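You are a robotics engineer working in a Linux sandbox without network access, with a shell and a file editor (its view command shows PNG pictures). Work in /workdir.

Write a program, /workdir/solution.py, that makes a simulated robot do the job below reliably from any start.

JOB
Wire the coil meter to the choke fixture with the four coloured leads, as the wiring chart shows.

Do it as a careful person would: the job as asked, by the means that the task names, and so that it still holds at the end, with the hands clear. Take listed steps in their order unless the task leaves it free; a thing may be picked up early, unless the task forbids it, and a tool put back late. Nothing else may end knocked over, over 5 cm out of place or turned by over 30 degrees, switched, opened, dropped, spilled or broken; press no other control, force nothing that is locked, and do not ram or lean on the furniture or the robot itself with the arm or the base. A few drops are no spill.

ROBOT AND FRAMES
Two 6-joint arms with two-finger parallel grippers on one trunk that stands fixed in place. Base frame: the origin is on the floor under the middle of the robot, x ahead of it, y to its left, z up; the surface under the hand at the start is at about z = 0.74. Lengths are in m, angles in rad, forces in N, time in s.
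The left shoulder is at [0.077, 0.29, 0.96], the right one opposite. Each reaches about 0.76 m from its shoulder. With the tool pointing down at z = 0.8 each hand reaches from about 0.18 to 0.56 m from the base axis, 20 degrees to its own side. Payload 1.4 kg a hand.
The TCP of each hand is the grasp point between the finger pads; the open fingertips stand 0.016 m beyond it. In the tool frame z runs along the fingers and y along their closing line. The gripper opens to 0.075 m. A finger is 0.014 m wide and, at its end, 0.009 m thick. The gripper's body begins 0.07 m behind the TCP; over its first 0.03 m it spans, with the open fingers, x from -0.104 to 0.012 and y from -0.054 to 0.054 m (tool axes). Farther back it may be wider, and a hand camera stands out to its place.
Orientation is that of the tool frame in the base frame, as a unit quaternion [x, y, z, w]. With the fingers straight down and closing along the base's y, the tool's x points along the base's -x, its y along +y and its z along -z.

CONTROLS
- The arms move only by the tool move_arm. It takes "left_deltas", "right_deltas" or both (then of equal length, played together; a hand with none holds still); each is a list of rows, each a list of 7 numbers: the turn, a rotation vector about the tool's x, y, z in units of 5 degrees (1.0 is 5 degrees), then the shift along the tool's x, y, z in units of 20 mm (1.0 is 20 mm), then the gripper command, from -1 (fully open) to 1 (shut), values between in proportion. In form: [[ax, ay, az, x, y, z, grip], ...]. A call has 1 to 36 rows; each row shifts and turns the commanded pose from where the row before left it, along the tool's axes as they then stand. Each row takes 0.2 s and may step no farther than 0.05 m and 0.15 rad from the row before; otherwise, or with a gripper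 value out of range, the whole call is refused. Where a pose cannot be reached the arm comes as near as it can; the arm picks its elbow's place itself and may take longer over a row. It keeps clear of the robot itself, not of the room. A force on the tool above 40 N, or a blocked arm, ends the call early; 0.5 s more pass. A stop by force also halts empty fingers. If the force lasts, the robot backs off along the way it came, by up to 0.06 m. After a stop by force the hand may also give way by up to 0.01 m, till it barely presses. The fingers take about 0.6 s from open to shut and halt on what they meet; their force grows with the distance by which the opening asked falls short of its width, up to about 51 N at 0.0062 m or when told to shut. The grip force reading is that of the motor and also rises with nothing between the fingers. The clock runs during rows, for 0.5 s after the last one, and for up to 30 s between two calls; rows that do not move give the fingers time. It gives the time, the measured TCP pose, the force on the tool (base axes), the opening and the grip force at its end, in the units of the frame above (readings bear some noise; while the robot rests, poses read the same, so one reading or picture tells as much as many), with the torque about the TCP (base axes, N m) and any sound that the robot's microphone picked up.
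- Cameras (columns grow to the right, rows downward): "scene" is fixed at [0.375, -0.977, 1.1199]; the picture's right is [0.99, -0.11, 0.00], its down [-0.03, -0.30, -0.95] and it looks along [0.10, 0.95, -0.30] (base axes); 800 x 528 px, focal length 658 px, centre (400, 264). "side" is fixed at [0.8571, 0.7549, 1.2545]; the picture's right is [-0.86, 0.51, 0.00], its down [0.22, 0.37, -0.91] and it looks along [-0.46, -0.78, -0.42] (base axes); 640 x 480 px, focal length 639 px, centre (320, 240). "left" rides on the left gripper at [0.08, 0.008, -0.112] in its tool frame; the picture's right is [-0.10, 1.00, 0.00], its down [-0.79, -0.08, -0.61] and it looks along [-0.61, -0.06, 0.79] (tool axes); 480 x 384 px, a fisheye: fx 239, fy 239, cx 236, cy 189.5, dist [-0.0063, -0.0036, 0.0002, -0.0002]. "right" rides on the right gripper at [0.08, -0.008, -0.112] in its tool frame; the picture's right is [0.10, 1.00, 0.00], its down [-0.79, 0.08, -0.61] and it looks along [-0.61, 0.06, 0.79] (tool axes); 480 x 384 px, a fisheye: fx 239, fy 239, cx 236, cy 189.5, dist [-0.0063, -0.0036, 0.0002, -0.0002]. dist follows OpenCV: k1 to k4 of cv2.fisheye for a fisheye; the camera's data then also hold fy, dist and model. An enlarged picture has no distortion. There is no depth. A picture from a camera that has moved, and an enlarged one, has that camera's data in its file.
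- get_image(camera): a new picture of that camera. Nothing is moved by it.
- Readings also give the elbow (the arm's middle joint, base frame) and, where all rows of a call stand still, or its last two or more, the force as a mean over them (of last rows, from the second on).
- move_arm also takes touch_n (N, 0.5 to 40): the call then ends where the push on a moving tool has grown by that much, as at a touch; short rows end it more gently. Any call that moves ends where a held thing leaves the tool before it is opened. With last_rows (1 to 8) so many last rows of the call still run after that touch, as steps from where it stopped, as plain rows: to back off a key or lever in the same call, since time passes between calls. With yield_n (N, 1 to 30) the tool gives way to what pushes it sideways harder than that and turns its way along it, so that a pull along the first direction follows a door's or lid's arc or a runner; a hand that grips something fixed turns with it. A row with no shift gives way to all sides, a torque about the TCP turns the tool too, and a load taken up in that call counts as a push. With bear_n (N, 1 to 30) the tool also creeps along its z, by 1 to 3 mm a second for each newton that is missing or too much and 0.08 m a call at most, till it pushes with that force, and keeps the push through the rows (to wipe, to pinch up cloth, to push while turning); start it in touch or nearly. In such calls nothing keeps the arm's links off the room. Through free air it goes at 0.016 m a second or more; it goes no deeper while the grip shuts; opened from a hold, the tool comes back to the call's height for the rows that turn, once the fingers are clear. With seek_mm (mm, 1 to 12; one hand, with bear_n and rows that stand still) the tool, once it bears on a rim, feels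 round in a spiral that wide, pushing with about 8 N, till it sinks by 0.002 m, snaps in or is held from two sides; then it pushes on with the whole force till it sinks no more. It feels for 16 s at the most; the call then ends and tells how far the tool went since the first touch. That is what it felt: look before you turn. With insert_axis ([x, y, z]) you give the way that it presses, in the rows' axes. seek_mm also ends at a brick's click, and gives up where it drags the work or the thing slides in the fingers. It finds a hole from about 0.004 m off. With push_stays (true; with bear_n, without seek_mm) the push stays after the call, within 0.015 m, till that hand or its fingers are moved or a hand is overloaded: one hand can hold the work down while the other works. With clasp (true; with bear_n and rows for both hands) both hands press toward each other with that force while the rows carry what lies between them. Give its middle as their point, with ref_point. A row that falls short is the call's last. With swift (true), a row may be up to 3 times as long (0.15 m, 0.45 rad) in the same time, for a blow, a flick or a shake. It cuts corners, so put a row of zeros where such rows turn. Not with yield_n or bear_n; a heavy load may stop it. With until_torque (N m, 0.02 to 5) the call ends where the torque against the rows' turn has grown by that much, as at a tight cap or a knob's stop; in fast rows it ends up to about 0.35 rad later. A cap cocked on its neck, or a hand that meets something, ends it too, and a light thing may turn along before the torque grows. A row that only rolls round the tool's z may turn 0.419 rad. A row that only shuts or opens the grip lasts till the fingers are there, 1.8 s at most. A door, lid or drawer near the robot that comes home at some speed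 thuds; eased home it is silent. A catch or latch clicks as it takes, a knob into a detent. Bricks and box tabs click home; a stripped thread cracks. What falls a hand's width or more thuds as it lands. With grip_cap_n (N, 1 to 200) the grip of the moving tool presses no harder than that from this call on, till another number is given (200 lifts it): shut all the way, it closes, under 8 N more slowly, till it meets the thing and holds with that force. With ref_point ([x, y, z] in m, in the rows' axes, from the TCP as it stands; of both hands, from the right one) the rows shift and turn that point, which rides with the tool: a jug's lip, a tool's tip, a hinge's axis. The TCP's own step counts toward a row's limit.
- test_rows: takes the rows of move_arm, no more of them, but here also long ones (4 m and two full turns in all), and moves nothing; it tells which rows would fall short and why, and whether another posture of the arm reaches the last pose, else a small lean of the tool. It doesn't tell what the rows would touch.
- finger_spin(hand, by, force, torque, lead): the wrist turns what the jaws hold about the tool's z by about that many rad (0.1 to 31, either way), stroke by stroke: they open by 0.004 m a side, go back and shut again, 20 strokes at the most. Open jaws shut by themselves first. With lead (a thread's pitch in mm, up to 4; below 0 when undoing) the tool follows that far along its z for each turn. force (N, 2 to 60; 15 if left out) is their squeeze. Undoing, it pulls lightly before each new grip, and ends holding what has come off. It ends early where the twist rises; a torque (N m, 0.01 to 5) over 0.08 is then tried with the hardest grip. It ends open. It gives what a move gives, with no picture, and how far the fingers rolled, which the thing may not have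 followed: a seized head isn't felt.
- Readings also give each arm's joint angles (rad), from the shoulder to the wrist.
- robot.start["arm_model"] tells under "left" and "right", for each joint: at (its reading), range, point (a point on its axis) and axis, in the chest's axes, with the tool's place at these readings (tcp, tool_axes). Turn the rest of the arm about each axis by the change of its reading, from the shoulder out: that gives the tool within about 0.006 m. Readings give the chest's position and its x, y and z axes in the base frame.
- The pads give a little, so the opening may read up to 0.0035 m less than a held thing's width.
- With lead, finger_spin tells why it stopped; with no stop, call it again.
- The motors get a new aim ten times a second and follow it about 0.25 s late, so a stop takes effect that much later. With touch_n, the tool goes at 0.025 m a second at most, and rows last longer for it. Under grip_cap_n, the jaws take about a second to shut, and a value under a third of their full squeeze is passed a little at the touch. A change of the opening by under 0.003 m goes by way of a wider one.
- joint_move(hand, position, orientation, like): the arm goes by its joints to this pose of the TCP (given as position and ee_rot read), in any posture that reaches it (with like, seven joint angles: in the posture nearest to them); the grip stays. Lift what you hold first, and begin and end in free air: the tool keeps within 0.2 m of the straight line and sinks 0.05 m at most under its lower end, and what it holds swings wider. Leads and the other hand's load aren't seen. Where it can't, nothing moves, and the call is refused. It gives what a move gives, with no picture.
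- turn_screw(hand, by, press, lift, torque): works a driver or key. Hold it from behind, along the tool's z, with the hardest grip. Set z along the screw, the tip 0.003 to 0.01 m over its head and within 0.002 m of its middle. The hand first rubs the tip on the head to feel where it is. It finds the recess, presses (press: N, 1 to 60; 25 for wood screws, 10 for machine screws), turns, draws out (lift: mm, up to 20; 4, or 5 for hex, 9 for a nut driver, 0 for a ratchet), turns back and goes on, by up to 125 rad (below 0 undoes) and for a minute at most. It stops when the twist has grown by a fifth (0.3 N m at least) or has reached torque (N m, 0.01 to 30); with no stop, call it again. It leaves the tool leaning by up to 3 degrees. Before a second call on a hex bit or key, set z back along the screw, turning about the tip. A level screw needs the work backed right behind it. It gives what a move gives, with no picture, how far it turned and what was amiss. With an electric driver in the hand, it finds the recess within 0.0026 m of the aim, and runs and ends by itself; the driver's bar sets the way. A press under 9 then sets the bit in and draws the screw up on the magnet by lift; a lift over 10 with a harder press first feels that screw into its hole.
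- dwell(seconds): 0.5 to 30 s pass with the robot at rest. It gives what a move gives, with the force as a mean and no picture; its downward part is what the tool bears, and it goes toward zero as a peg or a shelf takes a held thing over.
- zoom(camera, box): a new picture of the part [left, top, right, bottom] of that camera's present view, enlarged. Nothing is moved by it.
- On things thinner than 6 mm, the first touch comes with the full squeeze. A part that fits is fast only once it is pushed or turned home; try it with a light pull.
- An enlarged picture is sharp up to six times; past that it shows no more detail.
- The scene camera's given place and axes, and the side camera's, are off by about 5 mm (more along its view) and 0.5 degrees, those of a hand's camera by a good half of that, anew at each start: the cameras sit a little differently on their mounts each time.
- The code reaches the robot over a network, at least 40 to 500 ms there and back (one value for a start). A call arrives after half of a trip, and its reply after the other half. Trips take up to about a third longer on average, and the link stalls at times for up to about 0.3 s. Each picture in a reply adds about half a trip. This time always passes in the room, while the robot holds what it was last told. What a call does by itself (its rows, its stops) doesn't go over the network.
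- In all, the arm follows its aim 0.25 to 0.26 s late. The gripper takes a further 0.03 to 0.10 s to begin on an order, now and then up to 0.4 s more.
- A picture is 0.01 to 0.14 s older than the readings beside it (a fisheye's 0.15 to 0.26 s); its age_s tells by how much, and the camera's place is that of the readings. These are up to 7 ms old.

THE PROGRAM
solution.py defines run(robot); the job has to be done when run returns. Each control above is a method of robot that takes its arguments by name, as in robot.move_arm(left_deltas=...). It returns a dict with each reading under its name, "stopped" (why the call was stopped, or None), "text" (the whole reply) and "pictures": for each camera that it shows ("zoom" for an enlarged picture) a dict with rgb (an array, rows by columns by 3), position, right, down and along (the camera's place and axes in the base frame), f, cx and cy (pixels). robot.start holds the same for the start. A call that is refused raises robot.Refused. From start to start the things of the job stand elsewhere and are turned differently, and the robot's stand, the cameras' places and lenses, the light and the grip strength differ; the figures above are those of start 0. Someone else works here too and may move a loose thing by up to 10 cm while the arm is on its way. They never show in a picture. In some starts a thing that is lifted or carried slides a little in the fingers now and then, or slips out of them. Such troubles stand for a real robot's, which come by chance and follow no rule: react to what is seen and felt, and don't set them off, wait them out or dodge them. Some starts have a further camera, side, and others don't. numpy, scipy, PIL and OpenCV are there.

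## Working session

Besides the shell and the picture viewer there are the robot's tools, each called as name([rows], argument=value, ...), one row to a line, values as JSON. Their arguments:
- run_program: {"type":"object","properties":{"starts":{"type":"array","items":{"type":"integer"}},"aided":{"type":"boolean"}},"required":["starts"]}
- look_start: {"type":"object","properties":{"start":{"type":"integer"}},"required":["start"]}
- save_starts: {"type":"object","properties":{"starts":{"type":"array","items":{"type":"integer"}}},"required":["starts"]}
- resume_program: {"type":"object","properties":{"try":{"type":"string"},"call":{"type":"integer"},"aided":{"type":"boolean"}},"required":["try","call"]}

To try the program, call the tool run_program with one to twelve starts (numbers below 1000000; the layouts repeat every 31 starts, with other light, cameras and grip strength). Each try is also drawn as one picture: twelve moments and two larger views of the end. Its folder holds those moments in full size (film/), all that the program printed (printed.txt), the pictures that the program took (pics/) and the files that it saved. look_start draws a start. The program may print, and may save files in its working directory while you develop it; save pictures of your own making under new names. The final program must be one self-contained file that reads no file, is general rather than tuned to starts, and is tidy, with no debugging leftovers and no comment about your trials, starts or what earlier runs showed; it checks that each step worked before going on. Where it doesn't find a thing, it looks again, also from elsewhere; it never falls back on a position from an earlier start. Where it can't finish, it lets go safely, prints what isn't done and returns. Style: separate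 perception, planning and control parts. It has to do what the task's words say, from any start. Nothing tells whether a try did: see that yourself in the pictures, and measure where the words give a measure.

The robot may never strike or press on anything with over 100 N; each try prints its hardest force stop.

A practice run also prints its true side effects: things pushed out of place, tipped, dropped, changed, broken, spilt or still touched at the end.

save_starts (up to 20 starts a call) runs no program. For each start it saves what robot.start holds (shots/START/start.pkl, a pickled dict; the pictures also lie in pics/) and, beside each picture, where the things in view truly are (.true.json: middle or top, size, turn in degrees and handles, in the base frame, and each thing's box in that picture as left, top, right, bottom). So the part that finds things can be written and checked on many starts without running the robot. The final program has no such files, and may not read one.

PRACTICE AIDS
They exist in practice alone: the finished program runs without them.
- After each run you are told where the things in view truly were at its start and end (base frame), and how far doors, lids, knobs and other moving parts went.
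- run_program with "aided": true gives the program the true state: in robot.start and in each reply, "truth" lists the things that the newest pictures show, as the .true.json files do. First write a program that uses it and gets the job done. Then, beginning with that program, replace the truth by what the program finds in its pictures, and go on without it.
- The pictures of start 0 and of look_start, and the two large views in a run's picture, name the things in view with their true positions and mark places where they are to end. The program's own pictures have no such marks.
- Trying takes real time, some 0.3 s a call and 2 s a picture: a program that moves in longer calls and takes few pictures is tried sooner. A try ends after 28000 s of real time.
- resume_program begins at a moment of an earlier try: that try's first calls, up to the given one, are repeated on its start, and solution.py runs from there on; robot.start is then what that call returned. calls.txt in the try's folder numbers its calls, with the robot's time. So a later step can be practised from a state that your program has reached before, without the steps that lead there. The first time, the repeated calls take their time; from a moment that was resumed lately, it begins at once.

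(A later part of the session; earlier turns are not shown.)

```bash
cd /workdir; cat src/p50_room.py src/p55_grips.py
```

```text
# ======================================================================
# Planning: room for the hands
# ======================================================================

Block = namedtuple("Block", "pose low high")


def tool_axes(azimuth, tilt):
    """Fingers down and leaning by tilt towards the azimuth, with the camera behind them."""
    return rotation(azimuth * UP) @ rotation([0, -tilt, 0]) @ np.diag([-1.0, 1.0, -1.0])


def hand_shape(opening):
    """Balls that fill out a hand: x, y, z in the tool frame, and radius."""
    balls = []
    for z, rear in np.linspace((FINGERTIP, -FINGER_HALF), (-0.054, -0.095), 11):
        half = finger_profile(z)[0] / 2
        balls += [(x, side * (opening / 2 + half), z - half / 2, half) for side in (-1, 1)
                  for x in np.linspace(rear + half, FINGER_HALF, 2 + int(-rear / 0.012))]
    balls += [(x, y, -0.085, 0.022) for x in np.linspace(-0.09, 0, 4)
              for y in np.linspace(-0.04, 0.04, 4)]
    balls += [(-0.044, 0, z, 0.04) for z in (-0.12, -0.15, -0.18)]
    balls += [(x, 0, -0.134, 0.016) for x in (0.02, 0.045, 0.07)] + [(0.096, 0, -0.131, 0.024)]
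    return np.array(balls)


def hands_apart(tool, other):
    """The gap between two hands."""
    balls = hand_shape(0.03)
    gaps = np.linalg.norm(tool.apply(balls[:, :3])[:, None] - other.apply(balls[:, :3]), axis=2)
    return float(np.min(gaps - balls[:, 3] - balls[:, 3:]))


class Room:
    """What the hands have to keep clear of: trunk, bench, boxes, plugs and the bench's back."""

    TRUNK = Block(Pose(np.zeros(3)), (-1, -0.42, 0), (0.148, 0.42, 0.9))
    TABLE = Block(Pose(np.zeros(3)), (-1, -2, 0), (2, 2, BENCH - 0.006))
    UNEXPLORED = Block(Pose(np.zeros(3)), (0.3, -2, 0), (2, 2, BENCH + 0.11))

    def __init__(self, boxes, standing=(), lying=(), cables=()):
        self.parts = [Block(pose, *kind.part) for kind, pose in boxes.items()]
        self.boxes = self.parts + [Block(pose, (BOX_FRONT, -BOX_HALF, BENCH - kind.top), (BOX_BACK, BOX_HALF, 0))
                                   for kind, pose in boxes.items()]
        back = boxes[METER].p[0] + BOX_BACK + 0.025 if METER in boxes else 0.55
        self.back = Block(Pose([back, 0, BENCH], rotation([0, 0.45, 0])), (0, -2, -1), (1, 2, 1))
        size = np.array([PLUG_RADIUS, PLUG_RADIUS, PLUG_HALF])
        self.standing = [Block(pose, -size - 0.015 * UP, size) for pose in standing]
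        self.lying = [Block(pose, -size, size) for pose in lying]
        self.cables = np.reshape(cables, (-1, 3))
        self.blocks = [self.TRUNK, self.TABLE, self.back, *self.boxes, *self.standing]
        if len(boxes) < len(KINDS):
            self.blocks.append(self.UNEXPLORED)

    @staticmethod
    def distances(points, blocks):
        """From each point to the nearest block; negative inside one."""
        nearest = np.full(len(points), np.inf)
        for pose, low, high in blocks:
            local = pose.local(points)
            out = np.maximum(low - local, local - high)
            nearest = np.minimum(nearest, np.linalg.norm(np.maximum(out, 0), axis=1)
                                 + np.minimum(out.max(axis=1), 0))
        return nearest

    def clearance(self, tool, opening, blocks=None):
        """How far a hand is from touching anything."""
        balls = hand_shape(round(opening, 3))
        blocks = self.blocks if blocks is None else blocks
        return float(np.min(self.distances(tool.apply(balls[:, :3]), blocks) - balls[:, 3]))

    def in_sight(self, eye, point, margin=0.0):
        line = np.linspace(point, point + 0.2 * unit(eye - point), 60)
        return self.distances(line, [self.back, *self.boxes, *self.standing]).min() > margin

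    def resting_place(self, eye, ray):
        """Where a plug seen along a ray would lie; None if that is no place for a loose plug."""
        line = np.linspace(eye, eye + ray * (BENCH + PLUG_RADIUS - eye[2]) / ray[2], 200)
        on_box = np.flatnonzero(self.distances(line - PLUG_RADIUS * UP, self.boxes) < 0)
        line = line[:on_box[0] + 1] if len(on_box) else line
        barred = [self.TRUNK, self.back, *self.parts]
        return line[-1] if self.distances(line - PLUG_RADIUS * UP, barred).min() > 0 else None

    def cables_at(self, plug, before, behind, beside):
        """Whether a cable lies within a rectangle around a lying plug."""
        _, y, z = plug.local(self.cables).T
        return bool(np.any((np.abs(y) < beside) & (z < before) & (z > -behind)))


class Arm:
    """An arm as the planner sees it, in true joint angles."""

    ELBOW = (0.5, 2.95)

    def __init__(self, side, chain, estimate):
        self.side, self.chain, self.estimate = side, chain, estimate
        self.sign = np.sign(chain.points[0, 1])

    @property
    def offsets(self):
        return self.estimate.offsets(self.side)

    def limits(self, margin):
        low = self.chain.limits[:, 0] + np.maximum(self.offsets, 0)
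        high = self.chain.limits[:, 1] + np.minimum(self.offsets, 0)
        low[2], high[2] = self.ELBOW
        return low + margin, high - margin

    def nearest(self, pose, margin=0.03):
        return np.clip(self.chain.angles(pose), *self.limits(margin))

    def reaches(self, pose, margin=0.05):
        q, (low, high) = self.chain.angles(pose), self.limits(margin)
        return bool(np.all((low <= q) & (q <= high)))

    def outward(self, point):
        """The heading from the shoulder to a point."""
        return heading(point - self.chain.points[0])

    def line(self, start, goal):
        """Joint angles along the straight way between two poses."""
        distance, angle = start.gap(goal)
        count = 1 + int(max(distance / 0.03, angle / 0.12))
        return [self.nearest(start.towards(goal, (k + 1) / count)) for k in range(count)]

    def raised(self, pose, opening, floor):
        """Joint angles above a pose with all of the hand over a floor, and leaning less."""
        balls = hand_shape(round(opening, 3))
        lean, q = pose.R[:, 2], self.nearest(pose)
        tilt = angle_between(lean, -UP)
        eased = pose.turned(rotation(unit(np.cross(lean, -UP)) * max(tilt - 0.6, 0)), pose.p)
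        for _ in range(4):
            short = floor - np.min(self.chain.pose(q).apply(balls[:, :3])[:, 2] - balls[:, 3])
            if short > 0.004:
                eased = eased.shifted(short * UP)
                q = self.nearest(eased)
        return q

    def route(self, room, start, goal, opening, lowest):
        """Joint angles that lead over everything, and at least as high as lowest, to the goal."""
        best, widest = None, -np.inf
        for floor in np.arange(lowest, BENCH + 0.24, 0.03):
            up, down = (self.raised(pose, opening, floor) for pose in (start, goal))
            count = 2 + int(np.abs(down - up).max() / 0.08)
            margin = min(room.clearance(self.chain.pose(q), opening)
                         for q in np.linspace(up, down, count))
            if margin > widest:
                best, widest = (up, down), margin
            if margin > 0.03:
                break
        up, down = best
        return [*self.line(start, self.chain.pose(up)), down, *self.line(self.chain.pose(down), goal)]

    def viewpoint(self, room, target, distance, tilts=(10, 20, 30, 0, 40), swing=0.0):
        """A pose from which the hand's camera sees a target clear of the fingers."""
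        sight, camera = unit(np.array([-0.3, 0, 0.95])), np.array([0.08, 0, -0.112])
        for back in (0, -0.04, 0.04, 0.08):
            for tilt in np.radians(tilts):
                for share in (0.5, 0, 1):
                    axes = tool_axes(share * self.outward(target) + swing, tilt)
                    pose = Pose(target - axes @ (camera + (distance + back) * sight), axes)
                    if self.reaches(pose) and room.clearance(pose, 0.075) > 0.03:
                        return pose
        return None

    def watching_poses(self, room, socket, azimuth):
        """Poses, high on this arm's side, from which to watch the other hand at a socket."""
        camera = np.array([0.08, 0, -0.112])
        for askew, distance in itertools.product((15, 30, 0, -15, 42, -30), (0.4, 0.46, 0.52)):
            facing = azimuth - self.sign * np.radians(90 - askew)
            eye = socket - distance * bearing(facing) + 0.26 * UP
            if not all(room.in_sight(eye, socket + up * UP, 0.005) for up in (0.015, 0.03)):
                continue
            poses = (Pose(eye - axes @ camera, axes) for axes in (
                tool_axes(facing + self.sign * ahead, tilt) for ahead in (0.5, 0.25, 0) for tilt in (0.7, 0.85)))
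            yield from itertools.islice((pose for pose in poses if self.reaches(pose)
                                         and room.clearance(pose, 0.075) > 0.05), 1)


# ======================================================================
# Planning: taking, turning over and plugging in
# ======================================================================
# A lying plug is best taken with the fingers leaning towards its pin, so that a turn of the wrist
# stands it upright. One that is held more squarely is swivelled upright in a light grip, with its
# tip in the socket. It is pushed in until it stands by itself; a steeper grip then presses it home.

TIP_MARGIN = 0.0013
FIRST_STOP, SEATED_GAP, LEANING_GAP, LEAN_PER_GAP = 0.004, 0.0018, 0.0064, 35.0
LEAD_REACH = 0.57
STAND_FORCE, HOME_FORCE, UNPLUG_FORCE, STEADYING_FORCE, MOST_PULL = 5.5, 18.0, 11.0, 8.0, 16.0
SWIVEL_SQUEEZE, FULL_SQUEEZE = 4, 200
BOX_FRICTION = 14.0
PASSING_OPENING = 0.026
JOINT_STIFFNESS = np.array([80.0, 80.0, 80.0, 10.0, 10.0, 10.0])

# aside is how far the middle of the fingers is beside the plug, to take in a second one.
Grip = namedtuple("Grip", "tilt reversed aside", defaults=(False, 0.0))
PLUGGING_GRIP, SQUARE_GRIP = Grip(np.radians(-32)), Grip(0.0)
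DIRECT_GRIPS = [PLUGGING_GRIP, Grip(np.radians(-12)), SQUARE_GRIP]
MOVING_GRIPS = [Grip(np.radians(tilt), reverse) for reverse in (False, True)
                for tilt in (0, 12, -12, 24, 34)]

# The bench's front edge, and how far to its sides plugs may be laid: to within a margin of the edges.
Bench = namedtuple("Bench", "front right left")
SIDE_MARGIN = 0.08

# What bears on where a loose plug is laid: its socket, the socket that has the lead's other end
# (or None), the points of its cable, the poses that have not helped so far, and the bench.
Errand = namedtuple("Errand", "socket mate cable used bench")

# An arm takes a tracked plug with a grip. If spot is given it lays the plug there, and either
# swivels it to the square grip (regrip) or leaves it to be taken anew. With a length it takes
# the cable instead, that far behind the plug.
Pick = namedtuple("Pick", "arm track grip spot regrip length", defaults=(0.0,))


def grip_pose(plug, grip, lift=0.0):
    """The tool's pose on a lying plug, with the fingertips by lift above what it lies on."""
    axes = tool_axes(heading(plug.R[:, 2]) + (0 if grip.reversed else np.pi), grip.tilt)
    height = lift + TIP_MARGIN + FINGER_HALF * abs(np.sin(grip.tilt))
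    return Pose(plug.apply([height - PLUG_RADIUS, grip.aside, 0]) - FINGERTIP * axes[:, 2], axes)


def held_pose(grip):
    """Where a plug sits in the hand with a grip."""
    plug = lying_plug(np.zeros(3), 0)
    return grip_pose(plug, grip).inverse() @ plug


def slant(held):
    """How far a held plug is from the angle that it has in the plugging grip."""
    return np.arctan2(held.R[0, 2], held.R[2, 2]) - np.pi / 2 - PLUGGING_GRIP.tilt


def straightened(held):
    """A held plug swivelled so as to have no slant, unless the wrist can make up for it."""
    turn = slant(held) if slant(held) > 0.05 else 0
    return held.turned(rotation([0, -turn, 0]), held.apply([0, 0, -0.7 * FINGER_HALF]))


def plugging_pose(socket, azimuth, held, height):
    """The tool's pose, turned as for plugging in, that has a held plug's tip this high over a socket."""
    tool = upright_plug(socket, azimuth, 0) @ straightened(held).inverse()
    return tool.shifted(socket + height * UP - tip_of(tool @ held))


def loaded(arm, q, point, force):
    """How much farther the soft joints have to be sent to push with a force at a point."""
    return arm.chain.jacobian(q, point)[:3].T @ force / JOINT_STIFFNESS


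def can_press(arm, room, tool, point, force, direction=-UP, opening=PASSING_OPENING):
    """Whether the arm reaches a pose, and the farther pose that makes it push, with room to spare."""
    if not arm.reaches(tool) or room.clearance(tool, opening) < 0.002:
        return False
    q = arm.chain.angles(tool)
    farther = arm.chain.pose(q + loaded(arm, q, point, force * direction))
    return arm.reaches(farther, 0.02) and room.clearance(farther, 0.013, [Room.TRUNK]) > 0.008


def homing_pose(arm, room, socket, azimuth):
    """The steepest grip on a standing plug that can press it home."""
    for tilt in np.radians([20, 26, 32, 38, 44]):
        axes = tool_axes(azimuth, tilt)
        tool = Pose(socket + (FIRST_STOP + PLUG_HALF - 0.001) * UP - FINGERTIP * axes[:, 2], axes)
        if can_press(arm, room, tool, socket, HOME_FORCE):
            return tool
    return None


def can_plug(arm, room, socket, azimuth, held):
    """Whether an arm can set a held plug on a socket from this direction, and push it in."""
    stages = (held, -0.003), (straightened(held), FIRST_STOP - PIN_LENGTH)
    return (all(can_press(arm, room, plugging_pose(socket, azimuth, *stage), socket, STAND_FORCE) for stage in stages)
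            and arm.reaches(plugging_pose(socket, azimuth, held, 0.03)))


def plugging_azimuth(arm, room, box, socket, held):
    """The direction from which an arm best brings a held plug to a socket; None if it cannot."""
    square, outward = heading(box.R[:, 0]), arm.outward(socket)
    azimuths = sorted(square + np.radians(np.arange(-50, 51, 5)),
                      key=lambda a: (a - square) ** 2 + 0.6 * (a - outward) ** 2)
    return next((azimuth for azimuth in azimuths if can_plug(arm, room, socket, azimuth, held)
                 and homing_pose(arm, room, socket, azimuth)), None)


def can_take(arm, room, plug, grip, slack=0.0):
    """Whether an arm can set its fingers round a plug; slack is room to spare."""
    tool, more = grip_pose(plug, grip, 0.008), 2 * abs(grip.aside)
    others = [block for block in room.lying if all(
        np.linalg.norm(block.pose.p - plug.apply([0, y, 0])) > 0.01 + more for y in (0, 2 * grip.aside))]
    return (all(arm.reaches(tool.shifted(up * UP), 0.03 + 5 * slack) for up in (-0.008, 0.02))
            and room.clearance(tool, 0.024 + more, [room.TRUNK, room.back, *room.boxes, *room.standing])
            > 0.003 + slack
            and (not others or room.clearance(grip_pose(plug, grip), 0.018 + more, others) > 0.5 * slack))


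def taking_pose(arm, room, track, grip, slack, most_skew=0.3):
    """A plug's pose, turned as little as lets an arm take it (the fingers square it up); or None."""
    skews = sorted(0.07 * np.arange(-7, 8), key=abs)
    poses = (lying_plug(track.pose.p, heading(track.pose.R[:, 2]) + skew)
             for skew in skews if abs(skew) <= most_skew)
    return next((plug for plug in poses if can_take(arm, room, plug, grip, slack)), None)


def in_the_open(arms, room, track):
    """Whether a plug lies on the bench where some arm could take it, but for other plugs."""
    room = copy.copy(room)
    room.lying = []
    return track.pose.p[2] < BENCH + 0.02 and any(
        taking_pose(arm, room, track, grip, 0.003) for grip in [*MOVING_GRIPS, PLUGGING_GRIP] for arm in arms)


def laying_spots(room, errand, plug, margin=0.03):
    """Free places on the bench for a plug: those clear of cables first, and the nearest first.

    The cable is springy, so the plug should keep its heading or else point away from it.
    """
    def turns_from(direction):
        return np.arccos(np.clip(np.sum(pins * unit(direction * [1, 1, 0]), axis=1), -1, 1))

    bench = errand.bench
    others = [block for block in room.lying if np.linalg.norm(block.pose.p - plug.p) > 0.01]
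    x, y, turn = (v.ravel() for v in np.meshgrid(np.arange(bench.front + 0.01 + margin, 0.48, 0.015),
                                                 np.arange(bench.right, bench.left, 0.03),
                                                 np.radians(np.arange(-75, 76, 15))))
    places = np.column_stack([x, y, np.full(len(x), BENCH + PLUG_RADIUS)])
    pins = -np.column_stack([np.cos(turn), np.sin(turn), 0 * turn])
    free = np.all([room.distances(places + along * pins, others + room.boxes) > margin
                   for along in (0.025, -0.015)], axis=0)
    if errand.mate is not None:
        free &= np.linalg.norm(places - errand.mate, axis=1) < 0.36
    for used in errand.used:
        free &= (np.linalg.norm(places - used.p, axis=1) > 0.055) | (turns_from(used.R[:, 2]) > 0.6)
    cable = np.vstack([plug.apply([0, 0, -0.1]), errand.cable[np.linalg.norm(errand.cable - plug.p, axis=1) < 0.2]])
    costs = (np.linalg.norm(places - plug.p, axis=1) + 0.4 * np.linalg.norm(places - errand.socket, axis=1)
             + 0.05 * np.abs(turn) + 0.07 * turns_from(plug.R[:, 2]) + 0.06 * turns_from(places - cable.mean(axis=0)))
    crossed = []
    for k in np.flatnonzero(free)[np.argsort(costs[free])]:
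        spot = lying_plug(places[k], np.pi + turn[k])
        if room.cables_at(spot, 0.035, 0.04, 0.025):
            crossed.append(spot)
        else:
            yield spot
    yield from crossed


def possible_picks(arms, room, box, errand, tracks):
    """Ways to get one of some plugs ready for a socket on a box, the most direct first."""
    @functools.cache
    def pluggers(grip):
        return [arm for arm in arms if plugging_azimuth(arm, room, box, errand.socket, held_pose(grip)) is not None]

    tracks = sorted(tracks, key=lambda track: np.linalg.norm(track.pose.p - errand.socket))
    for grip, track in itertools.product(DIRECT_GRIPS, tracks):
        for arm in pluggers(grip):
            plug = taking_pose(arm, room, track, grip, 0.003)
            if plug and (grip is SQUARE_GRIP or not room.cables_at(plug, 0.012, 0.03, 0.018)):
                yield Pick(arm, track, grip, None, False)
    last = SQUARE_GRIP if pluggers(SQUARE_GRIP) else PLUGGING_GRIP
    for regrip, track in itertools.product((True, False) if last is SQUARE_GRIP else (False,), tracks):
        holds = [(arm, grip) for grip in MOVING_GRIPS for arm in (pluggers(last) if regrip else arms)
                 if not (regrip and (grip.reversed or grip.tilt <= 0)) and taking_pose(arm, room, track, grip, 0.002)]
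        for spot in laying_spots(room, errand, levelled(track.pose)):
            if not holds:
                break
            takers = [arm for arm in pluggers(last) if can_take(arm, room, spot, last, 0.006 if regrip else 0.02)]
            for arm, grip in list(holds):
                if (arm in takers if regrip else takers) and can_take(arm, room, spot, grip, 0.005):
                    holds.remove((arm, grip))
                    yield Pick(arm, track, grip, spot, regrip)


def run_in(arm, room, tool, direction):
    """Poses by which a hand sinks to a pose along a direction, so that a cable trails behind."""
    for run in (0.09, 0.06, 0.03, 0):
        way = [tool.shifted(up * UP - share * run * direction)
               for share, up in ((1, 0.045), (0.5, 0.018), (0, 0.008))]
        if all(arm.reaches(pose, 0.02) and room.clearance(pose, 0.013) > 0.008 for pose in way[:2]):
            break
    return way


def steadying_pose(arm, room, box, other):
    """A pose with the shut fingertips on a box's front, far to this arm's side and clear of the other hand."""
    for aside, tilt, share in itertools.product((0.085, 0.054, 0.018), np.radians([25, 35, 45]), (1, 0.6)):
        point = box.apply([0.8 * LABEL_X, arm.sign * aside, 0])
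        axes = tool_axes(share * arm.outward(point), tilt)
        tool = Pose(point + FINGER_HALF * np.sin(tilt) * UP - FINGERTIP * axes[:, 2], axes)
        apart = min(hands_apart(tool.shifted(up * UP), other) for up in (0, 0.08))
        if apart > 0.045 and can_press(arm, room, tool.shifted(0.005 * UP), point, STEADYING_FORCE):
            return tool
    return None


def side_spot(arm, room, errand, grip):
    """A spot well beside the boxes, on an arm's side, at which to lay a whole lead out; or None."""
    edge = max(arm.sign * block.pose.p[1] for block in room.boxes) + BOX_HALF
    aim = lying_plug([errand.bench.front + 0.1, arm.sign * (edge + 0.25), BENCH], np.pi)
    spots = laying_spots(room, errand._replace(socket=aim.p, cable=np.zeros((0, 3)), used=[]), aim)
    return next((spot for spot in itertools.islice(spots, 1500)
                 if all(can_take(arm, room, spot, each, 0.01) for each in (grip, SQUARE_GRIP))), None)


def hoisting_picks(arms, room, errand, tracks):
    """Ways to take a lead by one of some plugs in order to hoist it."""
    grips = sorted(MOVING_GRIPS, key=lambda grip: (grip.reversed, abs(grip.tilt - 0.33)))
    for arm, track, grip in itertools.product(arms, tracks, grips):
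        spot = taking_pose(arm, room, track, grip, 0.003) and side_spot(arm, room, errand, grip)
        if spot:
            yield Pick(arm, track, grip, spot, False)


def hoisting_pose(arm, place):
    """A pose at a place, or as near as the arm gets, with the wrist rolled so that a pull cannot swivel the plug."""
    roll = rotation(arm.sign * min(5 * (place[2] - BENCH - 0.14), 1.5) * UP)
    outward = arm.outward(place)
    poses = (Pose(place - short * bearing(outward), tool_axes(outward, tilt) @ roll)
             for short in np.arange(0, 0.2, 0.03) for tilt in np.arange(0.4, 2.15, 0.1))
    return next(filter(arm.reaches, poses), None)


def hoisting_path(arm, start, anchor, mate, landing, onward):
    """Joint angles that raise a lead over the anchor, where it leaves a box, and lay it out again.

    Pulled straight up, the lead takes the box's weight off itself and does not drag it along.
    It is then drawn on, clear of the other leads, and paid out in a loop from the landing.
    """
    offset, side = (anchor - start.p) * [1, 1, 0], onward[-1].p[1]
    places = [anchor - 0.025 * unit(offset) + rise * UP for rise in (0.14, 0.25, 0.35, 0.45, 0.6)]
    places += [np.array([landing[0], side + 0.03 * arm.sign, BENCH + 0.78]), landing + 0.58 * UP,
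               np.array([landing[0] + 0.27, side, BENCH + 0.3])]
    poses = [hoisting_pose(arm, place) for place in places if mate is None or np.linalg.norm(place - mate) < 0.47]
    poses = [start, start.shifted(0.3 * offset + 0.07 * UP), *filter(None, poses), *onward]
    return [q for a, b in itertools.pairwise(poses) for q in arm.line(a, b)]


def lookout(arm, spot, grip):
    """A pose over a spot from which the camera of the hand that holds the plug sees the bench's edges."""
    poses = [grip_pose(spot, grip._replace(tilt=tilt), 0.12) for tilt in (-0.15, 0, 0.15, 0.3)]
    return next(filter(arm.reaches, poses), poses[-1])


def way_in(bench, cable):
    """The way in from those of the bench's edges that a cable reaches; zero if there are none."""
    x, y, _ = cable.T
    beyond = [x < bench.front + 0.01, y < bench.right - 0.9 * SIDE_MARGIN, y > bench.left + 0.9 * SIDE_MARGIN]
    return (np.sum(beyond, axis=1) > 4) @ np.array([[0.05, 0, 0], [0, 0.04, 0], [0, -0.04, 0]])


def spreading_picks(arms, room, tracks):
    """Ways to take a plug together with another that lies too close beside it."""
    for track, other in itertools.product(tracks, room.lying):
        _, aside, along = levelled(track.pose).local(other.pose.p)
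        if 0.007 < abs(aside) < 0.026 and abs(along) < 0.025:
            for tilt, arm in itertools.product(np.radians([0, 12, -12, 24, 34]), arms):
                if taking_pose(arm, room, track, Grip(tilt, False, aside / 2), 0.002):
                    yield Pick(arm, track, Grip(tilt, False, aside / 2), None, False)


def dragging_picks(arms, room, errand, holds):
    """Ways to take a lead by its cable and lay its plug in the open."""
    for (hold, length), arm, grip in itertools.product(holds, arms, MOVING_GRIPS):
        if can_take(arm, room, hold, grip, 0.004) and not room.cables_at(hold, 0.015, 0.015, 0.018):
            places = (spot.shifted(-length * spot.R[:, 2])
                      for spot in itertools.islice(laying_spots(room, errand, hold, 0.06), 600))
            place = next((place for place in places if can_take(arm, room, place, grip, 0.01)), None)
            if place:
                yield Pick(arm, expected(hold, [0] * 3, [0, 0]), grip, place, False, length)


def squared(held):
    """A plug's pose in the hand once the closing fingers have squared it up between them."""
    pin = unit(held.R[:, 2] * [1, 0, 1])
    return Pose(held.p * [1, 0, 1], turn_onto(held.R[:, 2], pin) @ held.R)


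def box_middle(box):
    return box.apply([(BOX_FRONT + BOX_BACK) / 2, 0, 0])


def misplacement(box, home):
    """How far a box is from where it stood, as a share of what is allowed."""
    return np.hypot(np.linalg.norm(box_middle(box) - box_middle(home)) / 0.05, box.gap(home)[1] / np.radians(30))


def box_pushes(box, home):
    """Pushes on a box's sides that bring it nearer home, the best first: point, direction and length."""
    middle, spread, pushes = box_middle(box), 0.075, []
    for side, share, length in itertools.product(np.arange(4) * np.pi / 2, np.linspace(-0.8, 0.8, 5), (0.015, 0.03)):
        out = bearing(side)
        lever = box.R @ ((out + share * np.cross(UP, out)) * [(BOX_BACK - BOX_FRONT) / 2, BOX_HALF, 0])
        direction = -box.R @ out
        moment = np.cross(lever, direction) / spread
        shift = length / (1 + moment @ moment)
        moved = box.turned(rotation(shift * moment / spread), middle).shifted(shift * direction)
        pushes.append((misplacement(moved, home), on_bench(middle + lever), direction, length))
    return [push[1:] for push in sorted(pushes, key=lambda push: push[0]) if push[0] < misplacement(box, home) - 0.08]


def pushing_pose(arm, room, point, direction):
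    """A pose with the shut fingertips, and nothing else, just before a point low on a box's side; or None."""
    for swing, tilt, lean in itertools.product((0, 0.6, -0.6, 1.2, -1.2), (0.15, 0.45, 0.75), (0.3, 0.55)):
        axes = rotation(lean * np.cross(direction, UP)) @ tool_axes(arm.outward(point) + swing, tilt)
        tool = Pose(point + 0.018 * UP - 0.018 * direction - FINGERTIP * axes[:, 2], axes)
        if (all(can_press(arm, room, tool.shifted(up * UP), point, BOX_FRICTION, direction, 0) for up in (0, 0.05))
                and room.clearance(tool.shifted(-0.01 * UP), 0, room.boxes) > 0.007
                and room.clearance(tool.shifted(0.018 * direction), 0, room.standing) > 0.005):
            return tool
    return None
```

```bash
cd /workdir; cat src/p60_hand.py; cat src/p70_cell.py
```

```text
# ======================================================================
# Control: one hand
# ======================================================================

class Hand(Arm):
    """An arm with its gripper and camera; it makes up for the sag and friction of its joints."""

    PLAY = 1e-3 * np.array([2, 3, 3, 4, 3, 3])
    WIDE, FREE_STRAIN, SNAG_STRAIN = 0.075, 0.015, 0.024

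    def __init__(self, robot, side, estimate):
        start = robot.start
        chest = Pose(start["chest position"], nearest_rotation(np.transpose(start["chest axes"])))
        super().__init__(side, Chain(start["arm_model"][side], chest), estimate)
        self.robot = robot
        self.read(start)
        estimate.add_arm(side, self.chain, self.reading)
        self.aim, self.sag, self.sense = self.reading, *np.zeros((2, 6))
        self.opening, self.snagged, self.unsure, self.partner = self.WIDE, False, False, None
        self.lens = View(start["pictures"][side])
        self.mount = self.pose.inverse() @ self.lens.pose

    def read(self, reply):
        axes, self.reply = Rotation.from_quat(reply[self.side + "_ee_rot"]).as_matrix(), reply
        self.reading = self.chain.angles(Pose(reply[self.side + "_position"], axes))
        self.width = reply[self.side + "_grip_width"]
        self.force = np.array(reply[self.side + "_force"])

    @property
    def angles(self):
        return self.reading + self.offsets

    @property
    def pose(self):
        return self.chain.pose(self.angles)

    @property
    def holds_plug(self):
        return self.opening == 0 and self.width > 1.3 * PLUG_RADIUS

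    @property
    def fingers(self):
        return Fingers(self.pose, self.width)

    @property
    def lag(self):
        """How far each joint falls short of its command, beyond its known sag and play."""
        return self.aim - self.reading - self.PLAY * self.sense - self.sag

    @property
    def strain(self):
        """How far something holds the hand back from where it was sent."""
        return float(np.linalg.norm(self.chain.jacobian(self.angles, self.pose.p)[:3] @ self.lag))

    def held_back(self):
        return self.strain > self.SNAG_STRAIN * (1 if np.linalg.norm(self.force) > 3 else 1.6)

    def look(self, point=None, span=None):
        """A picture from this hand, or an enlarged one of the span around a point."""
        self.lens.pose = self.pose @ self.mount
        if point is None:
            picture = self.robot.get_image(camera=self.side)["pictures"][self.side]
        else:
            picture = enlarged(self.robot, self.side, self.lens, self.lens.project(point),
                               span * self.lens.scale_at(point))
        view = View(picture)
        view.pose = self.lens.pose
        record(self, view)  # DEV
        return view

    def rows(self, aims, pace):
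        """Rows that lead the commanded pose through these joint angles, easing in and out."""
        way = [self.aim]
        for aim in aims:
            way += list(np.linspace(way[-1], aim, 2 + int(np.abs(aim - way[-1]).max() / 0.1))[1:])
        poses = [self.chain.pose(q) for q in way]
        effort = np.cumsum([0] + [max(np.divide(a.gap(b), (0.04, 0.12))) / pace + 1e-6
                                  for a, b in itertools.pairwise(poses)])
        steps = np.array([0.35])
        while steps.sum() < effort[-1]:
            ramp = 0.35 * np.arange(1, len(steps) + 2)
            steps = np.minimum(np.minimum(ramp, ramp[::-1]), 1)
        marks = np.cumsum(steps) / steps.sum() * effort[-1]
        stations = np.transpose([np.interp(marks, effort, joint) for joint in np.transpose(way)])
        poses = [poses[0]] + [self.chain.pose(q) for q in stations]
        return [self.row(a.inverse() @ b) for a, b in itertools.pairwise(poses)]

    def row(self, step=Pose(np.zeros(3))):
        return [*map(float, np.degrees(rotation_vector(step.R)) / 5), *map(float, step.p / 0.02),
                float(1 - 2 * self.opening / self.WIDE)]

    def play(self, rows, **options):
        """Play rows; False if they were cut short. A stop resets the commanded poses of both hands."""
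        for first in range(0, len(rows), 36):
            reply = self.robot.move_arm(**{self.side + "_deltas": rows[first:first + 36]}, **options)
            self.read(reply)
            note("play", self.side, len(rows), self.pose.p, "strain", self.strain * 1e3, "F", reply[self.side + "_force"], "w", self.width, odd(reply))  # DEV
            if reply["stopped"]:
                self.partner.lose_aim(reply)
            if reply["stopped"] or "out of reach" in reply["text"]:
                self.lose_aim(reply)
                return False
        return True

    def lose_aim(self, reply):
        """It is not known what the arm was last told; take it that it is where it was sent."""
        self.read(reply)
        self.aim, self.sag, self.unsure = self.reading + self.PLAY * self.sense, np.zeros(6), True

    def aims(self, path):
        """What to command for a path of true joint angles."""
        aims = []
        for before, q in itertools.pairwise([self.angles, *path]):
            self.sense = np.where(np.abs(q - before) > 0.0012, np.sign(q - before), self.sense)
            aims.append(q - self.offsets + self.sag + self.PLAY * self.sense)
        return aims

    def send(self, *legs, pace=1.0):
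        """Play lists of commanded joint angles, with a short rest after each."""
        rows = []
        for leg in legs:
            leg = np.clip(leg, self.chain.limits[:, 0] + 0.005, self.chain.limits[:, 1] - 0.005)
            rows += self.rows(leg, pace) + [self.row()]
            self.aim = leg[-1]
        return self.play(rows)

    def follow(self, path, pace=1.0, clear=False):
        """Move, and learn from it how far the joints sag here.

        clear says that the end is in free air, where what contacts have added to the sag is forgotten.
        """
        arrived, free = self.send(self.aims(path), pace=pace), self.strain < self.FREE_STRAIN
        if arrived and clear:
            self.sag = np.zeros(6)
        if arrived and (self.unsure or (clear and self.strain > self.FREE_STRAIN)):
            self.lose_aim(self.reply)
            self.unsure = not clear
        self.learn_sag()
        return arrived and free

    def learn_sag(self):
        if self.strain < self.FREE_STRAIN:
            self.sag = self.sag + self.lag

    def stages(self, path, length):
        """A path cut into pieces over which the hand moves by about this length."""
        way = [q for a, b in itertools.pairwise([self.angles, *path])
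               for q in np.linspace(a, b, 2 + int(np.abs(b - a).max() / 0.04))[1:]]
        places = np.array([self.pose.p] + [self.chain.pose(q).p for q in way])
        covered = np.cumsum(np.linalg.norm(np.diff(places, axis=0), axis=1))
        count = 1 + int(covered[-1] / length)
        ends = np.searchsorted(covered, covered[-1] * np.arange(1, count) / count)
        return [list(piece) for piece in np.split(np.array(way), ends) if len(piece)]

    def carry(self, path, held_back=None, stride=0.075):
        """Follow a path with a lead in short stages; if it holds the hand back, go back again."""
        held_back = held_back or self.held_back
        done, stages, self.snagged = [self.angles], self.stages(path, stride), False
        gripped = self.width
        for stage in stages:
            arrived = self.send(self.aims(stage))
            note("TUG", self.strain * 1e3, self.pose.p, self.force, self.width * 1e3) if stride < 0.07 else 0  # DEV
            if self.width < 0.7 * gripped:
                return False
            done += stage
            landed = stage is stages[-1] and self.force[2] > 1
            if not arrived or (held_back() and not landed):
                self.snagged = arrived
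                note("SNAG", self.strain * 1e3, self.pose.p)  # DEV
                self.go_back(done[-2::-1])
                return False
        self.learn_sag()
        return True

    def go_back(self, path):
        """Follow a path that the hand has just come, until it is down again."""
        stops = 0
        for stage in self.stages(path, 0.1):
            stops += not self.send(self.aims(stage))
            if self.unsure:
                self.lose_aim(self.reply)
            if stops == 2 or self.force[2] > 6:
                break

    def glide(self, *goals, pace=0.6):
        """Move in straight lines through some poses."""
        return self.follow([q for a, b in itertools.pairwise([self.pose, *goals])
                            for q in self.line(a, b)], pace)

    def settle(self, goal):
        """Move to a pose just below, with each joint coming to rest from its usual side."""
        q = self.nearest(goal)
        sense = np.where(self.chain.jacobian(q, goal.p)[2] < 0.01, 1, -1)
        aims = self.aims([*self.line(self.pose, self.chain.pose(q - 0.008 * sense)), q])
        if self.send(aims[:-1], aims[-1:], pace=0.6):
            self.learn_sag()

    def touch_down(self, goal):
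        """Lower the hand a little past a pose, and on until it rests lightly on something."""
        for depth in (0.002, 0.006, 0.01):
            self.send(self.aims(self.line(self.pose, goal.shifted(-depth * UP))), pace=0.3)
            if self.pose.p[2] > goal.p[2] - depth + 0.001 and self.force[2] > 1.5:
                return True
        return False

    def press(self, point, stages, rest=None):
        """Push a point down in stages of (depth, force); ease off at the depth rest, if given."""
        poses = [self.pose.shifted(-depth * UP) for depth, _ in stages]
        path = [self.nearest(pose, 0) for pose in poses]
        pushing = [aim + loaded(self, q, point - depth * UP, -force * UP)
                   for aim, q, (depth, force) in zip(self.aims(path), path, stages)]
        eased = [] if rest is None else [self.aims([self.nearest(self.pose.shifted(-rest * UP), 0)])]
        return self.send(pushing, pushing[-1:], *eased, pace=0.25)

    def bear(self, poses, point, force):
        """Move through poses with a force on a point."""
        path = [self.nearest(pose, 0) for pose in poses]
        return self.send([aim + loaded(self, q, point, force) for aim, q in zip(self.aims(path), path)], pace=0.25)

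    def shove(self, point, direction, length):
        """Push on a point, harder and harder, until the hand has gone this far; then come back."""
        start, gone, force = self.pose, 0.0, 0.25 * BOX_FRICTION
        while gone < length - 0.003 and force < BOX_FRICTION and np.linalg.norm(self.force) < 1.5 * BOX_FRICTION:
            if not self.bear([start.shifted(gone * direction)], point + gone * direction, force * direction):
                break
            progress = max((self.pose.p - start.p) @ direction - gone, 0)
            gone, force = gone + progress, force + 0.18 * BOX_FRICTION * (progress < 0.003)
        self.glide(start)

    def swivel(self, poses, point, force):
        """Bear on a held thing with a light grip, so that it turns in the fingers."""
        self.play([self.row()], grip_cap_n=SWIVEL_SQUEEZE)
        self.bear(poses, point, force)
        self.play([self.row()], grip_cap_n=FULL_SQUEEZE)
        self.ease(0)

    def set_opening(self, opening):
        self.opening = opening
        self.play([self.row()])

    def ease(self, opening):
        """Stop bearing on what the hand rests on, and then move the fingers."""
        rows = self.rows([self.reading + self.sag], 1)
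        self.aim, self.opening = self.reading + self.sag, opening
        if not self.play(rows + [self.row()]):
            self.set_opening(opening)


def enlarged(robot, camera, lens, middle, size):
    """The picture of a square of a camera's view, kept within that view."""
    size = int(np.clip(size, 80, min(lens.size) - 2))
    left, top = (int(v) for v in np.clip(middle - size / 2, 0, lens.size - size))
    return robot.zoom(camera=camera, box=[left, top, left + size, top + size])["pictures"]["zoom"]


# ======================================================================
# Control: looking and getting about
# ======================================================================

class CannotFinish(Exception):
    """Something that the job needs was not found, or cannot be brought about."""


class Cell:
    """What is known about the bench, and the moves and looks that keep it up to date."""

    def __init__(self, robot):
        self.robot = robot
        self.estimate = Estimate()
        self.hands = [Hand(robot, side, self.estimate) for side in ("left", "right")]
        self.hands[0].partner, self.hands[1].partner = self.hands[::-1]
        self.unparked = set(self.hands)
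        self.wiring = self.bench = None
        self.lying = {colour: [] for colour in COLOURS}
        self.cables = {colour: np.zeros((0, 3)) for colour in COLOURS}
        self.standing, self.caught, self.disturbed = {}, {}, {}

    def socket(self, colour, kind, box=None):
        return (box or self.estimate.box(kind)).apply(socket_place(self.wiring[colour][kind]))

    def mate(self, colour, kind):
        """Where the other end of a lead is plugged in, if it is."""
        other = next(other for other in KINDS if other is not kind)
        return self.socket(colour, other) if (colour, other) in self.standing else None

    def room(self, colour=None, kind=None):
        """The obstacles, less the cable of a lead in work and its plug on a box."""
        return Room({kind: self.estimate.box(kind) for kind in self.estimate.found},
                    [upright_plug(self.socket(*end), 0, 0) for end in self.standing if end != (colour, kind)],
                    [track.pose for tracks in self.lying.values() for track in tracks],
                    np.vstack([points for other, points in self.cables.items() if other != colour]))

    def box_near(self, point):
        return min(KINDS, key=lambda kind: np.linalg.norm(self.estimate.box(kind).p - point))

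    def hands_near(self, point):
        return sorted(self.hands, key=lambda hand: np.linalg.norm(hand.chain.points[0] - point))

    def way(self, hand, goal, *onward, height=0.03):
        """A hand's path over all that is in the way to a pose, and on through others."""
        far = np.linalg.norm((goal.p - hand.pose.p)[:2]) > 0.16
        path = hand.route(self.room(), hand.pose, goal, max(hand.opening, hand.width),
                          BENCH + max(height, 0.15 * far))
        return path + [q for a, b in itertools.pairwise([goal, *onward]) for q in hand.line(a, b)]

    def make_way(self, hand):
        for other in self.unparked - {hand}:
            self.park(other)
        self.unparked.add(hand)

    def cross(self, hand, goal):
        self.unparked.add(hand)
        if hand.follow(self.way(hand, goal), clear=True):
            return True
        if "other arm" in hand.reply["text"]:
            hand.glide(hand.pose.shifted([0, 0.06 * hand.sign, 0.03]))
        return hand.follow(self.way(hand, goal), clear=True)

    def travel(self, hand, goal):
        """Bring an empty hand to a pose, with the other hand parked."""
        self.make_way(hand)
        return self.cross(hand, goal)

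    def carry(self, hand, goal, *onward, height=0.03):
        self.make_way(hand)
        return hand.carry(self.way(hand, goal, *onward, height=height))

    def park(self, hand):
        shoulder = hand.chain.points[0]
        outward = hand.sign * np.radians(50)
        place = shoulder * [1, 1, 0] + 0.26 * bearing(outward) + (BENCH + 0.25) * UP
        self.cross(hand, Pose(place, tool_axes(outward, 0.15)))
        self.unparked.discard(hand)

    def go_to_see(self, hand, target, distance, **wishes):
        pose = hand.viewpoint(self.room(), np.array(target), distance, **wishes)
        note("go_to_see", hand.side, target, pose and pose.p)  # DEV
        return pose is not None and self.travel(hand, pose)

    def take_in(self, hand, kind, sighting):
        """Learn from a sighting of a box; gives that box's pose as seen, or None."""
        if sighting is None or sighting.met < 100:
            note("no sighting", kind.name, sighting and sighting.met)  # DEV
            return None
        seen = hand.pose.inverse() @ sighting.pose
        if not self.estimate.observe(hand.side, hand.chain, hand.reading, kind,
                                     sighting._replace(pose=seen)):
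            return None
        return hand.pose @ seen

    def measure(self, hand, kind):
        """Measure a box from where a hand is; if it is not where expected, search the view."""
        def closely(guess):
            view = hand.look(guess.p, 0.25)
            return self.take_in(hand, kind, measure_box(view, kind, guess, 0.04)) is not None

        if kind in self.estimate.found and closely(self.estimate.box(kind)):
            return True
        rough = find_box(hand.look(), kind)
        return rough is not None and closely(rough.pose)

    def locate_box(self, kind, hands):
        """Look for a box, where it was last seen first and then all over the bench."""
        places = [self.estimate.box(kind).p] if kind in self.estimate.found else []
        places += [(x, y, kind.top) for x in (0.45, 0.55, 0.35) for y in (0, 0.2, -0.2)]
        for place, hand in itertools.product(places, hands):
            if self.go_to_see(hand, place, 0.28, tilts=(25, 35, 15)) and self.measure(hand, kind):
                return
        raise CannotFinish(f"the {kind.name} was not found")

    def view_of_box(self, hand, kind, point, span, by_labels):
        """A close view round a point, and a box's pose as that view shows it (or None)."""
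        view, box = hand.look(point, span), self.estimate.box(kind)
        sighting = (measure_box(view, kind, box, 0.03) if by_labels
                    else fit_box(view, kind, align_box(view, kind, box, 0.01)))
        box = self.take_in(hand, kind, sighting)
        return view.placed(hand.pose @ hand.mount), box

    def hold_down(self, hand, kind):
        """Press a box onto the bench with shut fingers; gives the place where the hand rests."""
        def steadying():
            return steadying_pose(hand, self.room(), self.estimate.box(kind), hand.partner.pose)

        tool = steadying()
        if tool and self.cross(hand, tool.shifted(0.08 * UP)) and self.measure(hand, kind):
            tool, hand.opening = steadying() or tool, 0
            hand.glide(tool.shifted(0.015 * UP))
            hand.touch_down(tool)
            hand.press(hand.pose.apply([0, 0, FINGERTIP]), [(0, STEADYING_FORCE)])
            note("HOLD", hand.side, tool.p, hand.pose.p, hand.force, hands_apart(tool, hand.partner.pose))  # DEV
        else:
            self.park(hand)
        return hand.pose.p

    def push_box(self, kind, home, skip):
        """Give a box one push towards where it stood, passing over some of the best; False if no hand can."""
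        box, room = self.estimate.box(kind), self.room()
        pushes = box_pushes(box, home)[skip:]
        for (point, direction, length), hand in itertools.product(pushes, self.hands_near(box.p)):
            tool = pushing_pose(hand, room, point, direction)
            if tool:
                note("PUSH", hand.side, box.local(point), direction, length)  # DEV
                hand.opening = 0
                if self.travel(hand, tool.shifted(0.05 * UP)) and hand.glide(tool):
                    hand.shove(point, direction, length + 0.01)
                hand.opening = PASSING_OPENING
                self.locate_box(kind, [hand])
                return True
        return False

    def put_back(self):
        """Push back the boxes that freeing a lead has moved much, for as long as that helps."""
        for kind, home in self.disturbed.items():
            failures = 0
            for most in (0.85, *[0.65] * 5):
                amiss = misplacement(self.estimate.box(kind), home)
                note("PUT", kind.name, amiss, box_middle(self.estimate.box(kind)) - box_middle(home), np.degrees(self.estimate.box(kind).gap(home)[1]))  # DEV
                if amiss < most or failures == 2 or not self.push_box(kind, home, 4 * failures):
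                    break
                failures += misplacement(self.estimate.box(kind), home) > amiss - 0.03

    def locate_camera(self, hand):
        place = locate_camera(hand.look(hand.pose.p, 0.16).placed(hand.mount), hand.width)
        note("camera", hand.side, hand.mount.p * 1e3, place is not None and place * 1e3)  # DEV
        if place is not None:
            hand.mount.p = place
        return place is not None

    def chart_views(self):
        """Pictures that may show the chart: from the fixed cameras, then from the hands."""
        def with_closer(camera, view):
            yield view
            extent = chart_extent(view)
            if extent is not None:
                yield View(enlarged(self.robot, camera, view, *extent)).placed(view.pose)

        for camera in ("scene", "side"):
            if camera in self.robot.start["pictures"]:
                yield from with_closer(camera, View(self.robot.start["pictures"][camera]))
        behind = self.estimate.box(FIXTURE).p * [0, 1, 0] + [self.estimate.box(METER).p[0] + 0.27, 0, 0]
        for aside, distance in itertools.product((-0.08, 0.12, -0.28, 0.32), (0.48, 0.56)):
            target = behind + [0, aside, BENCH + 0.12]
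            hand = self.hands_near(target)[0]
            if self.go_to_see(hand, target, distance, tilts=(52, 45, 60)):
                yield from with_closer(hand.side, hand.look())

    def loose_count(self, colour):
        return sum((colour, kind) not in self.standing for kind in KINDS)

    def remember(self, colour, tracks):
        """Put plugs just seen in the place of those known before."""
        others = [old for old in self.lying[colour]
                  if all(np.linalg.norm(old.pose.p - new.pose.p) > 0.02 for new in tracks)]
        self.lying[colour] = (tracks + others)[:self.loose_count(colour)]

    def forget(self, colour, track):
        self.lying[colour] = [other for other in self.lying[colour]
                              if np.linalg.norm(other.pose.p - track.pose.p) > 0.01]

    def plug_places(self, view, colour):
        """Where a wide view may show loose plugs of a lead."""
        room, eye = self.room(), view.pose.p
        plugged = [self.socket(*end) + up * UP for end in self.standing if end[0] == colour
                   for up in (0.005, 0.02, 0.035)]
        places = [room.resting_place(eye, ray) for ray in thick_spots(view, colour)
                  if all(np.linalg.norm(np.cross(ray, point - eye)) > 0.011 for point in plugged)]
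        return [place for place in places if place is not None]

    def plugs_in(self, view, colour):
        """The loose plugs of a lead that a wide view shows plainly."""
        return distinct(plug_near(view, colour, place, 0.002, 0.02, 0.8) for place in self.plug_places(view, colour))

    def notice_leads(self, view):
        """Bring what is known of all loose plugs and cables up to date with a wide view."""
        for colour in COLOURS:
            old = self.cables[colour]
            self.cables[colour] = np.vstack([old[~view.shows(view.project(old))], cable_points(view, colour)])
            found = self.plugs_in(view, colour) if self.loose_count(colour) else []
            self.remember(colour, found)
            note("noticed", colour, [(t.pose.p, heading(t.pose.R[:, 2]) * 57.3) for t in found]) if found else 0  # DEV

    def caught_at(self, colour, hand):
        """Where a lead runs under or onto a box, nearest to its outer front corner; None if it lies free."""
        plugs, room = [track.pose.p for track in self.lying[colour]], self.room()
        runs = cable_runs(self.cables[colour], plugs) if len(plugs) == 2 else []
        gaps = [room.distances(run + 0.01 * UP, room.boxes) for run in runs]
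        ends = [run[gap.argmin()] for run, gap in zip(runs, gaps)]
        if runs and min(map(np.min, gaps)) < (0.01 if len(runs) == 2 else -0.005):
            corner = self.estimate.box(self.box_near(ends[0])).apply([BOX_FRONT, hand.sign * BOX_HALF, 0])
            return min(ends, key=lambda end: np.linalg.norm(end - corner))
        return None

    def side_places(self):
        """Where to look for leads: beside and between the boxes, nearer and farther."""
        middle = np.mean([self.estimate.box(kind).p for kind in KINDS], axis=0) * [1, 1, 0]
        return [middle + [x, y, BENCH] for x in (-0.08, -0.17, 0.03) for y in (0.38, -0.38, 0)]

    def locate_plugs(self, colour):
        """The loose plugs of a lead, looked for where last seen first and then all over."""
        known, found = [track.pose.p for track in self.lying[colour]], []
        around = sorted(self.side_places(), key=lambda place: sum(np.linalg.norm(place - p) for p in known))
        for count, place in enumerate(known + around, -len(known)):
            if len(found) >= self.loose_count(colour) or (found and count >= 2):
                break
            distance = 0.22 if count < 0 else 0.33
            hand = next((h for h in self.hands_near(place) if self.go_to_see(h, place, distance)), None)
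            if hand:
                view = hand.look()
                self.notice_leads(view)
                found = self.measure_plugs(hand, colour, self.plug_places(view, colour), found)
                self.remember(colour, found)
        return found

    def measure_plugs(self, hand, colour, places, tracks):
        """Some plugs, and those that closer pictures show at some places or right beside them."""
        def beside_first():
            return [track.pose.apply([0, aside, 0]) for track in tracks[:1] for aside in (-0.016, 0.016)]

        view = None
        for place in places[:4]:
            if len(tracks) < self.loose_count(colour):
                if view is None or not view.shows(view.project(place), 70):
                    view = hand.look(place, 0.15)
                tracks = distinct([*tracks, plug_near(view, colour, place, 0.003, 0.12, 0.8)
                                   or plug_near(view, colour, place, 0.02, 0.6, 0.65)])
        for place in beside_first() if view and len(tracks) < self.loose_count(colour) else ():
            tracks = distinct([*tracks, plug_near(view, colour, place, 0.003, 0.12, 0.65)])
        return tracks[:self.loose_count(colour)]

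    def inspect(self, kind):
        """Look at the plugs on a box, from several sides if need be, and note how each sits."""
        gaps = {colour: np.inf for colour in COLOURS if (colour, kind) in self.standing}
        for swing, hand in itertools.product((0, 0.45, -0.45), self.hands_near(self.estimate.box(kind).p)):
            middle = self.estimate.box(kind).p + 0.012 * UP
            doubtful = [colour for colour, gap in gaps.items() if gap > SEATED_GAP]
            if doubtful and self.go_to_see(hand, middle, 0.3, tilts=(42, 35, 50), swing=swing):
                view, box = self.view_of_box(hand, kind, middle, 0.23, True)
                if box is None:
                    self.measure(hand, kind)
                for colour in doubtful if box else ():
                    gap = standing_gap(view, colour, self.socket(colour, kind, box))
                    note("CHECK", colour, kind.name, gap and gap * 1e3, truth(colour))  # DEV
                    if gap is not None:
                        gaps[colour] = min(gaps[colour], gap)
        for colour, gap in gaps.items():
            self.standing[colour, kind] = gap
            if np.isinf(gap):
                del self.standing[colour, kind]

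    def survey(self):
        """Find the boxes, calibrate both hands on them, read the chart and find the leads."""
        for hand, kind in zip(self.hands, KINDS):
            self.locate_camera(hand)
            self.measure(hand, kind)
        for kind in KINDS:
            if kind not in self.estimate.found:
                self.locate_box(kind, self.hands)
        mat = [self.estimate.box(kind).p[None] for kind in KINDS]
        for hand, place, kinds in zip(self.hands, self.side_places(), (KINDS[::-1], KINDS)):
            for kind in kinds:
                if self.go_to_see(hand, self.estimate.box(kind).p, 0.24, tilts=(30, 40, 20)):
                    self.measure(hand, kind)
            farther = place + [0.14, -0.06 * hand.sign, 0]
            for target, distance, tilts in ((place, 0.34, (10, 20, 30)), (farther, 0.4, (28, 35, 20))):
                if self.go_to_see(hand, target, distance, tilts=tilts):
                    view = hand.look()
                    self.notice_leads(view)
                    mat.append(mat_points(view))
            for colour in COLOURS:
                point = self.caught_at(colour, hand)
                if point is not None and self.hands_near(self.lying[colour][0].pose.p)[0] is hand:
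                    self.caught[colour] = point
        low, high = np.percentile(np.vstack(mat), [1, 99], axis=0)
        self.bench = Bench(low[0] + 0.005, low[1] + SIDE_MARGIN, high[1] - SIDE_MARGIN)
        note("caught", self.caught, np.array(self.bench) - self.estimate.box(METER).p[[0, 1, 1]])  # DEV
        self.wiring = next(filter(None, map(read_chart, self.chart_views())), None)
        if self.wiring is None:
            raise CannotFinish("the wiring chart could not be read")
        note("wiring", {c: [k.sockets[i] for k, i in e.items()] for c, e in self.wiring.items()})  # DEV
```

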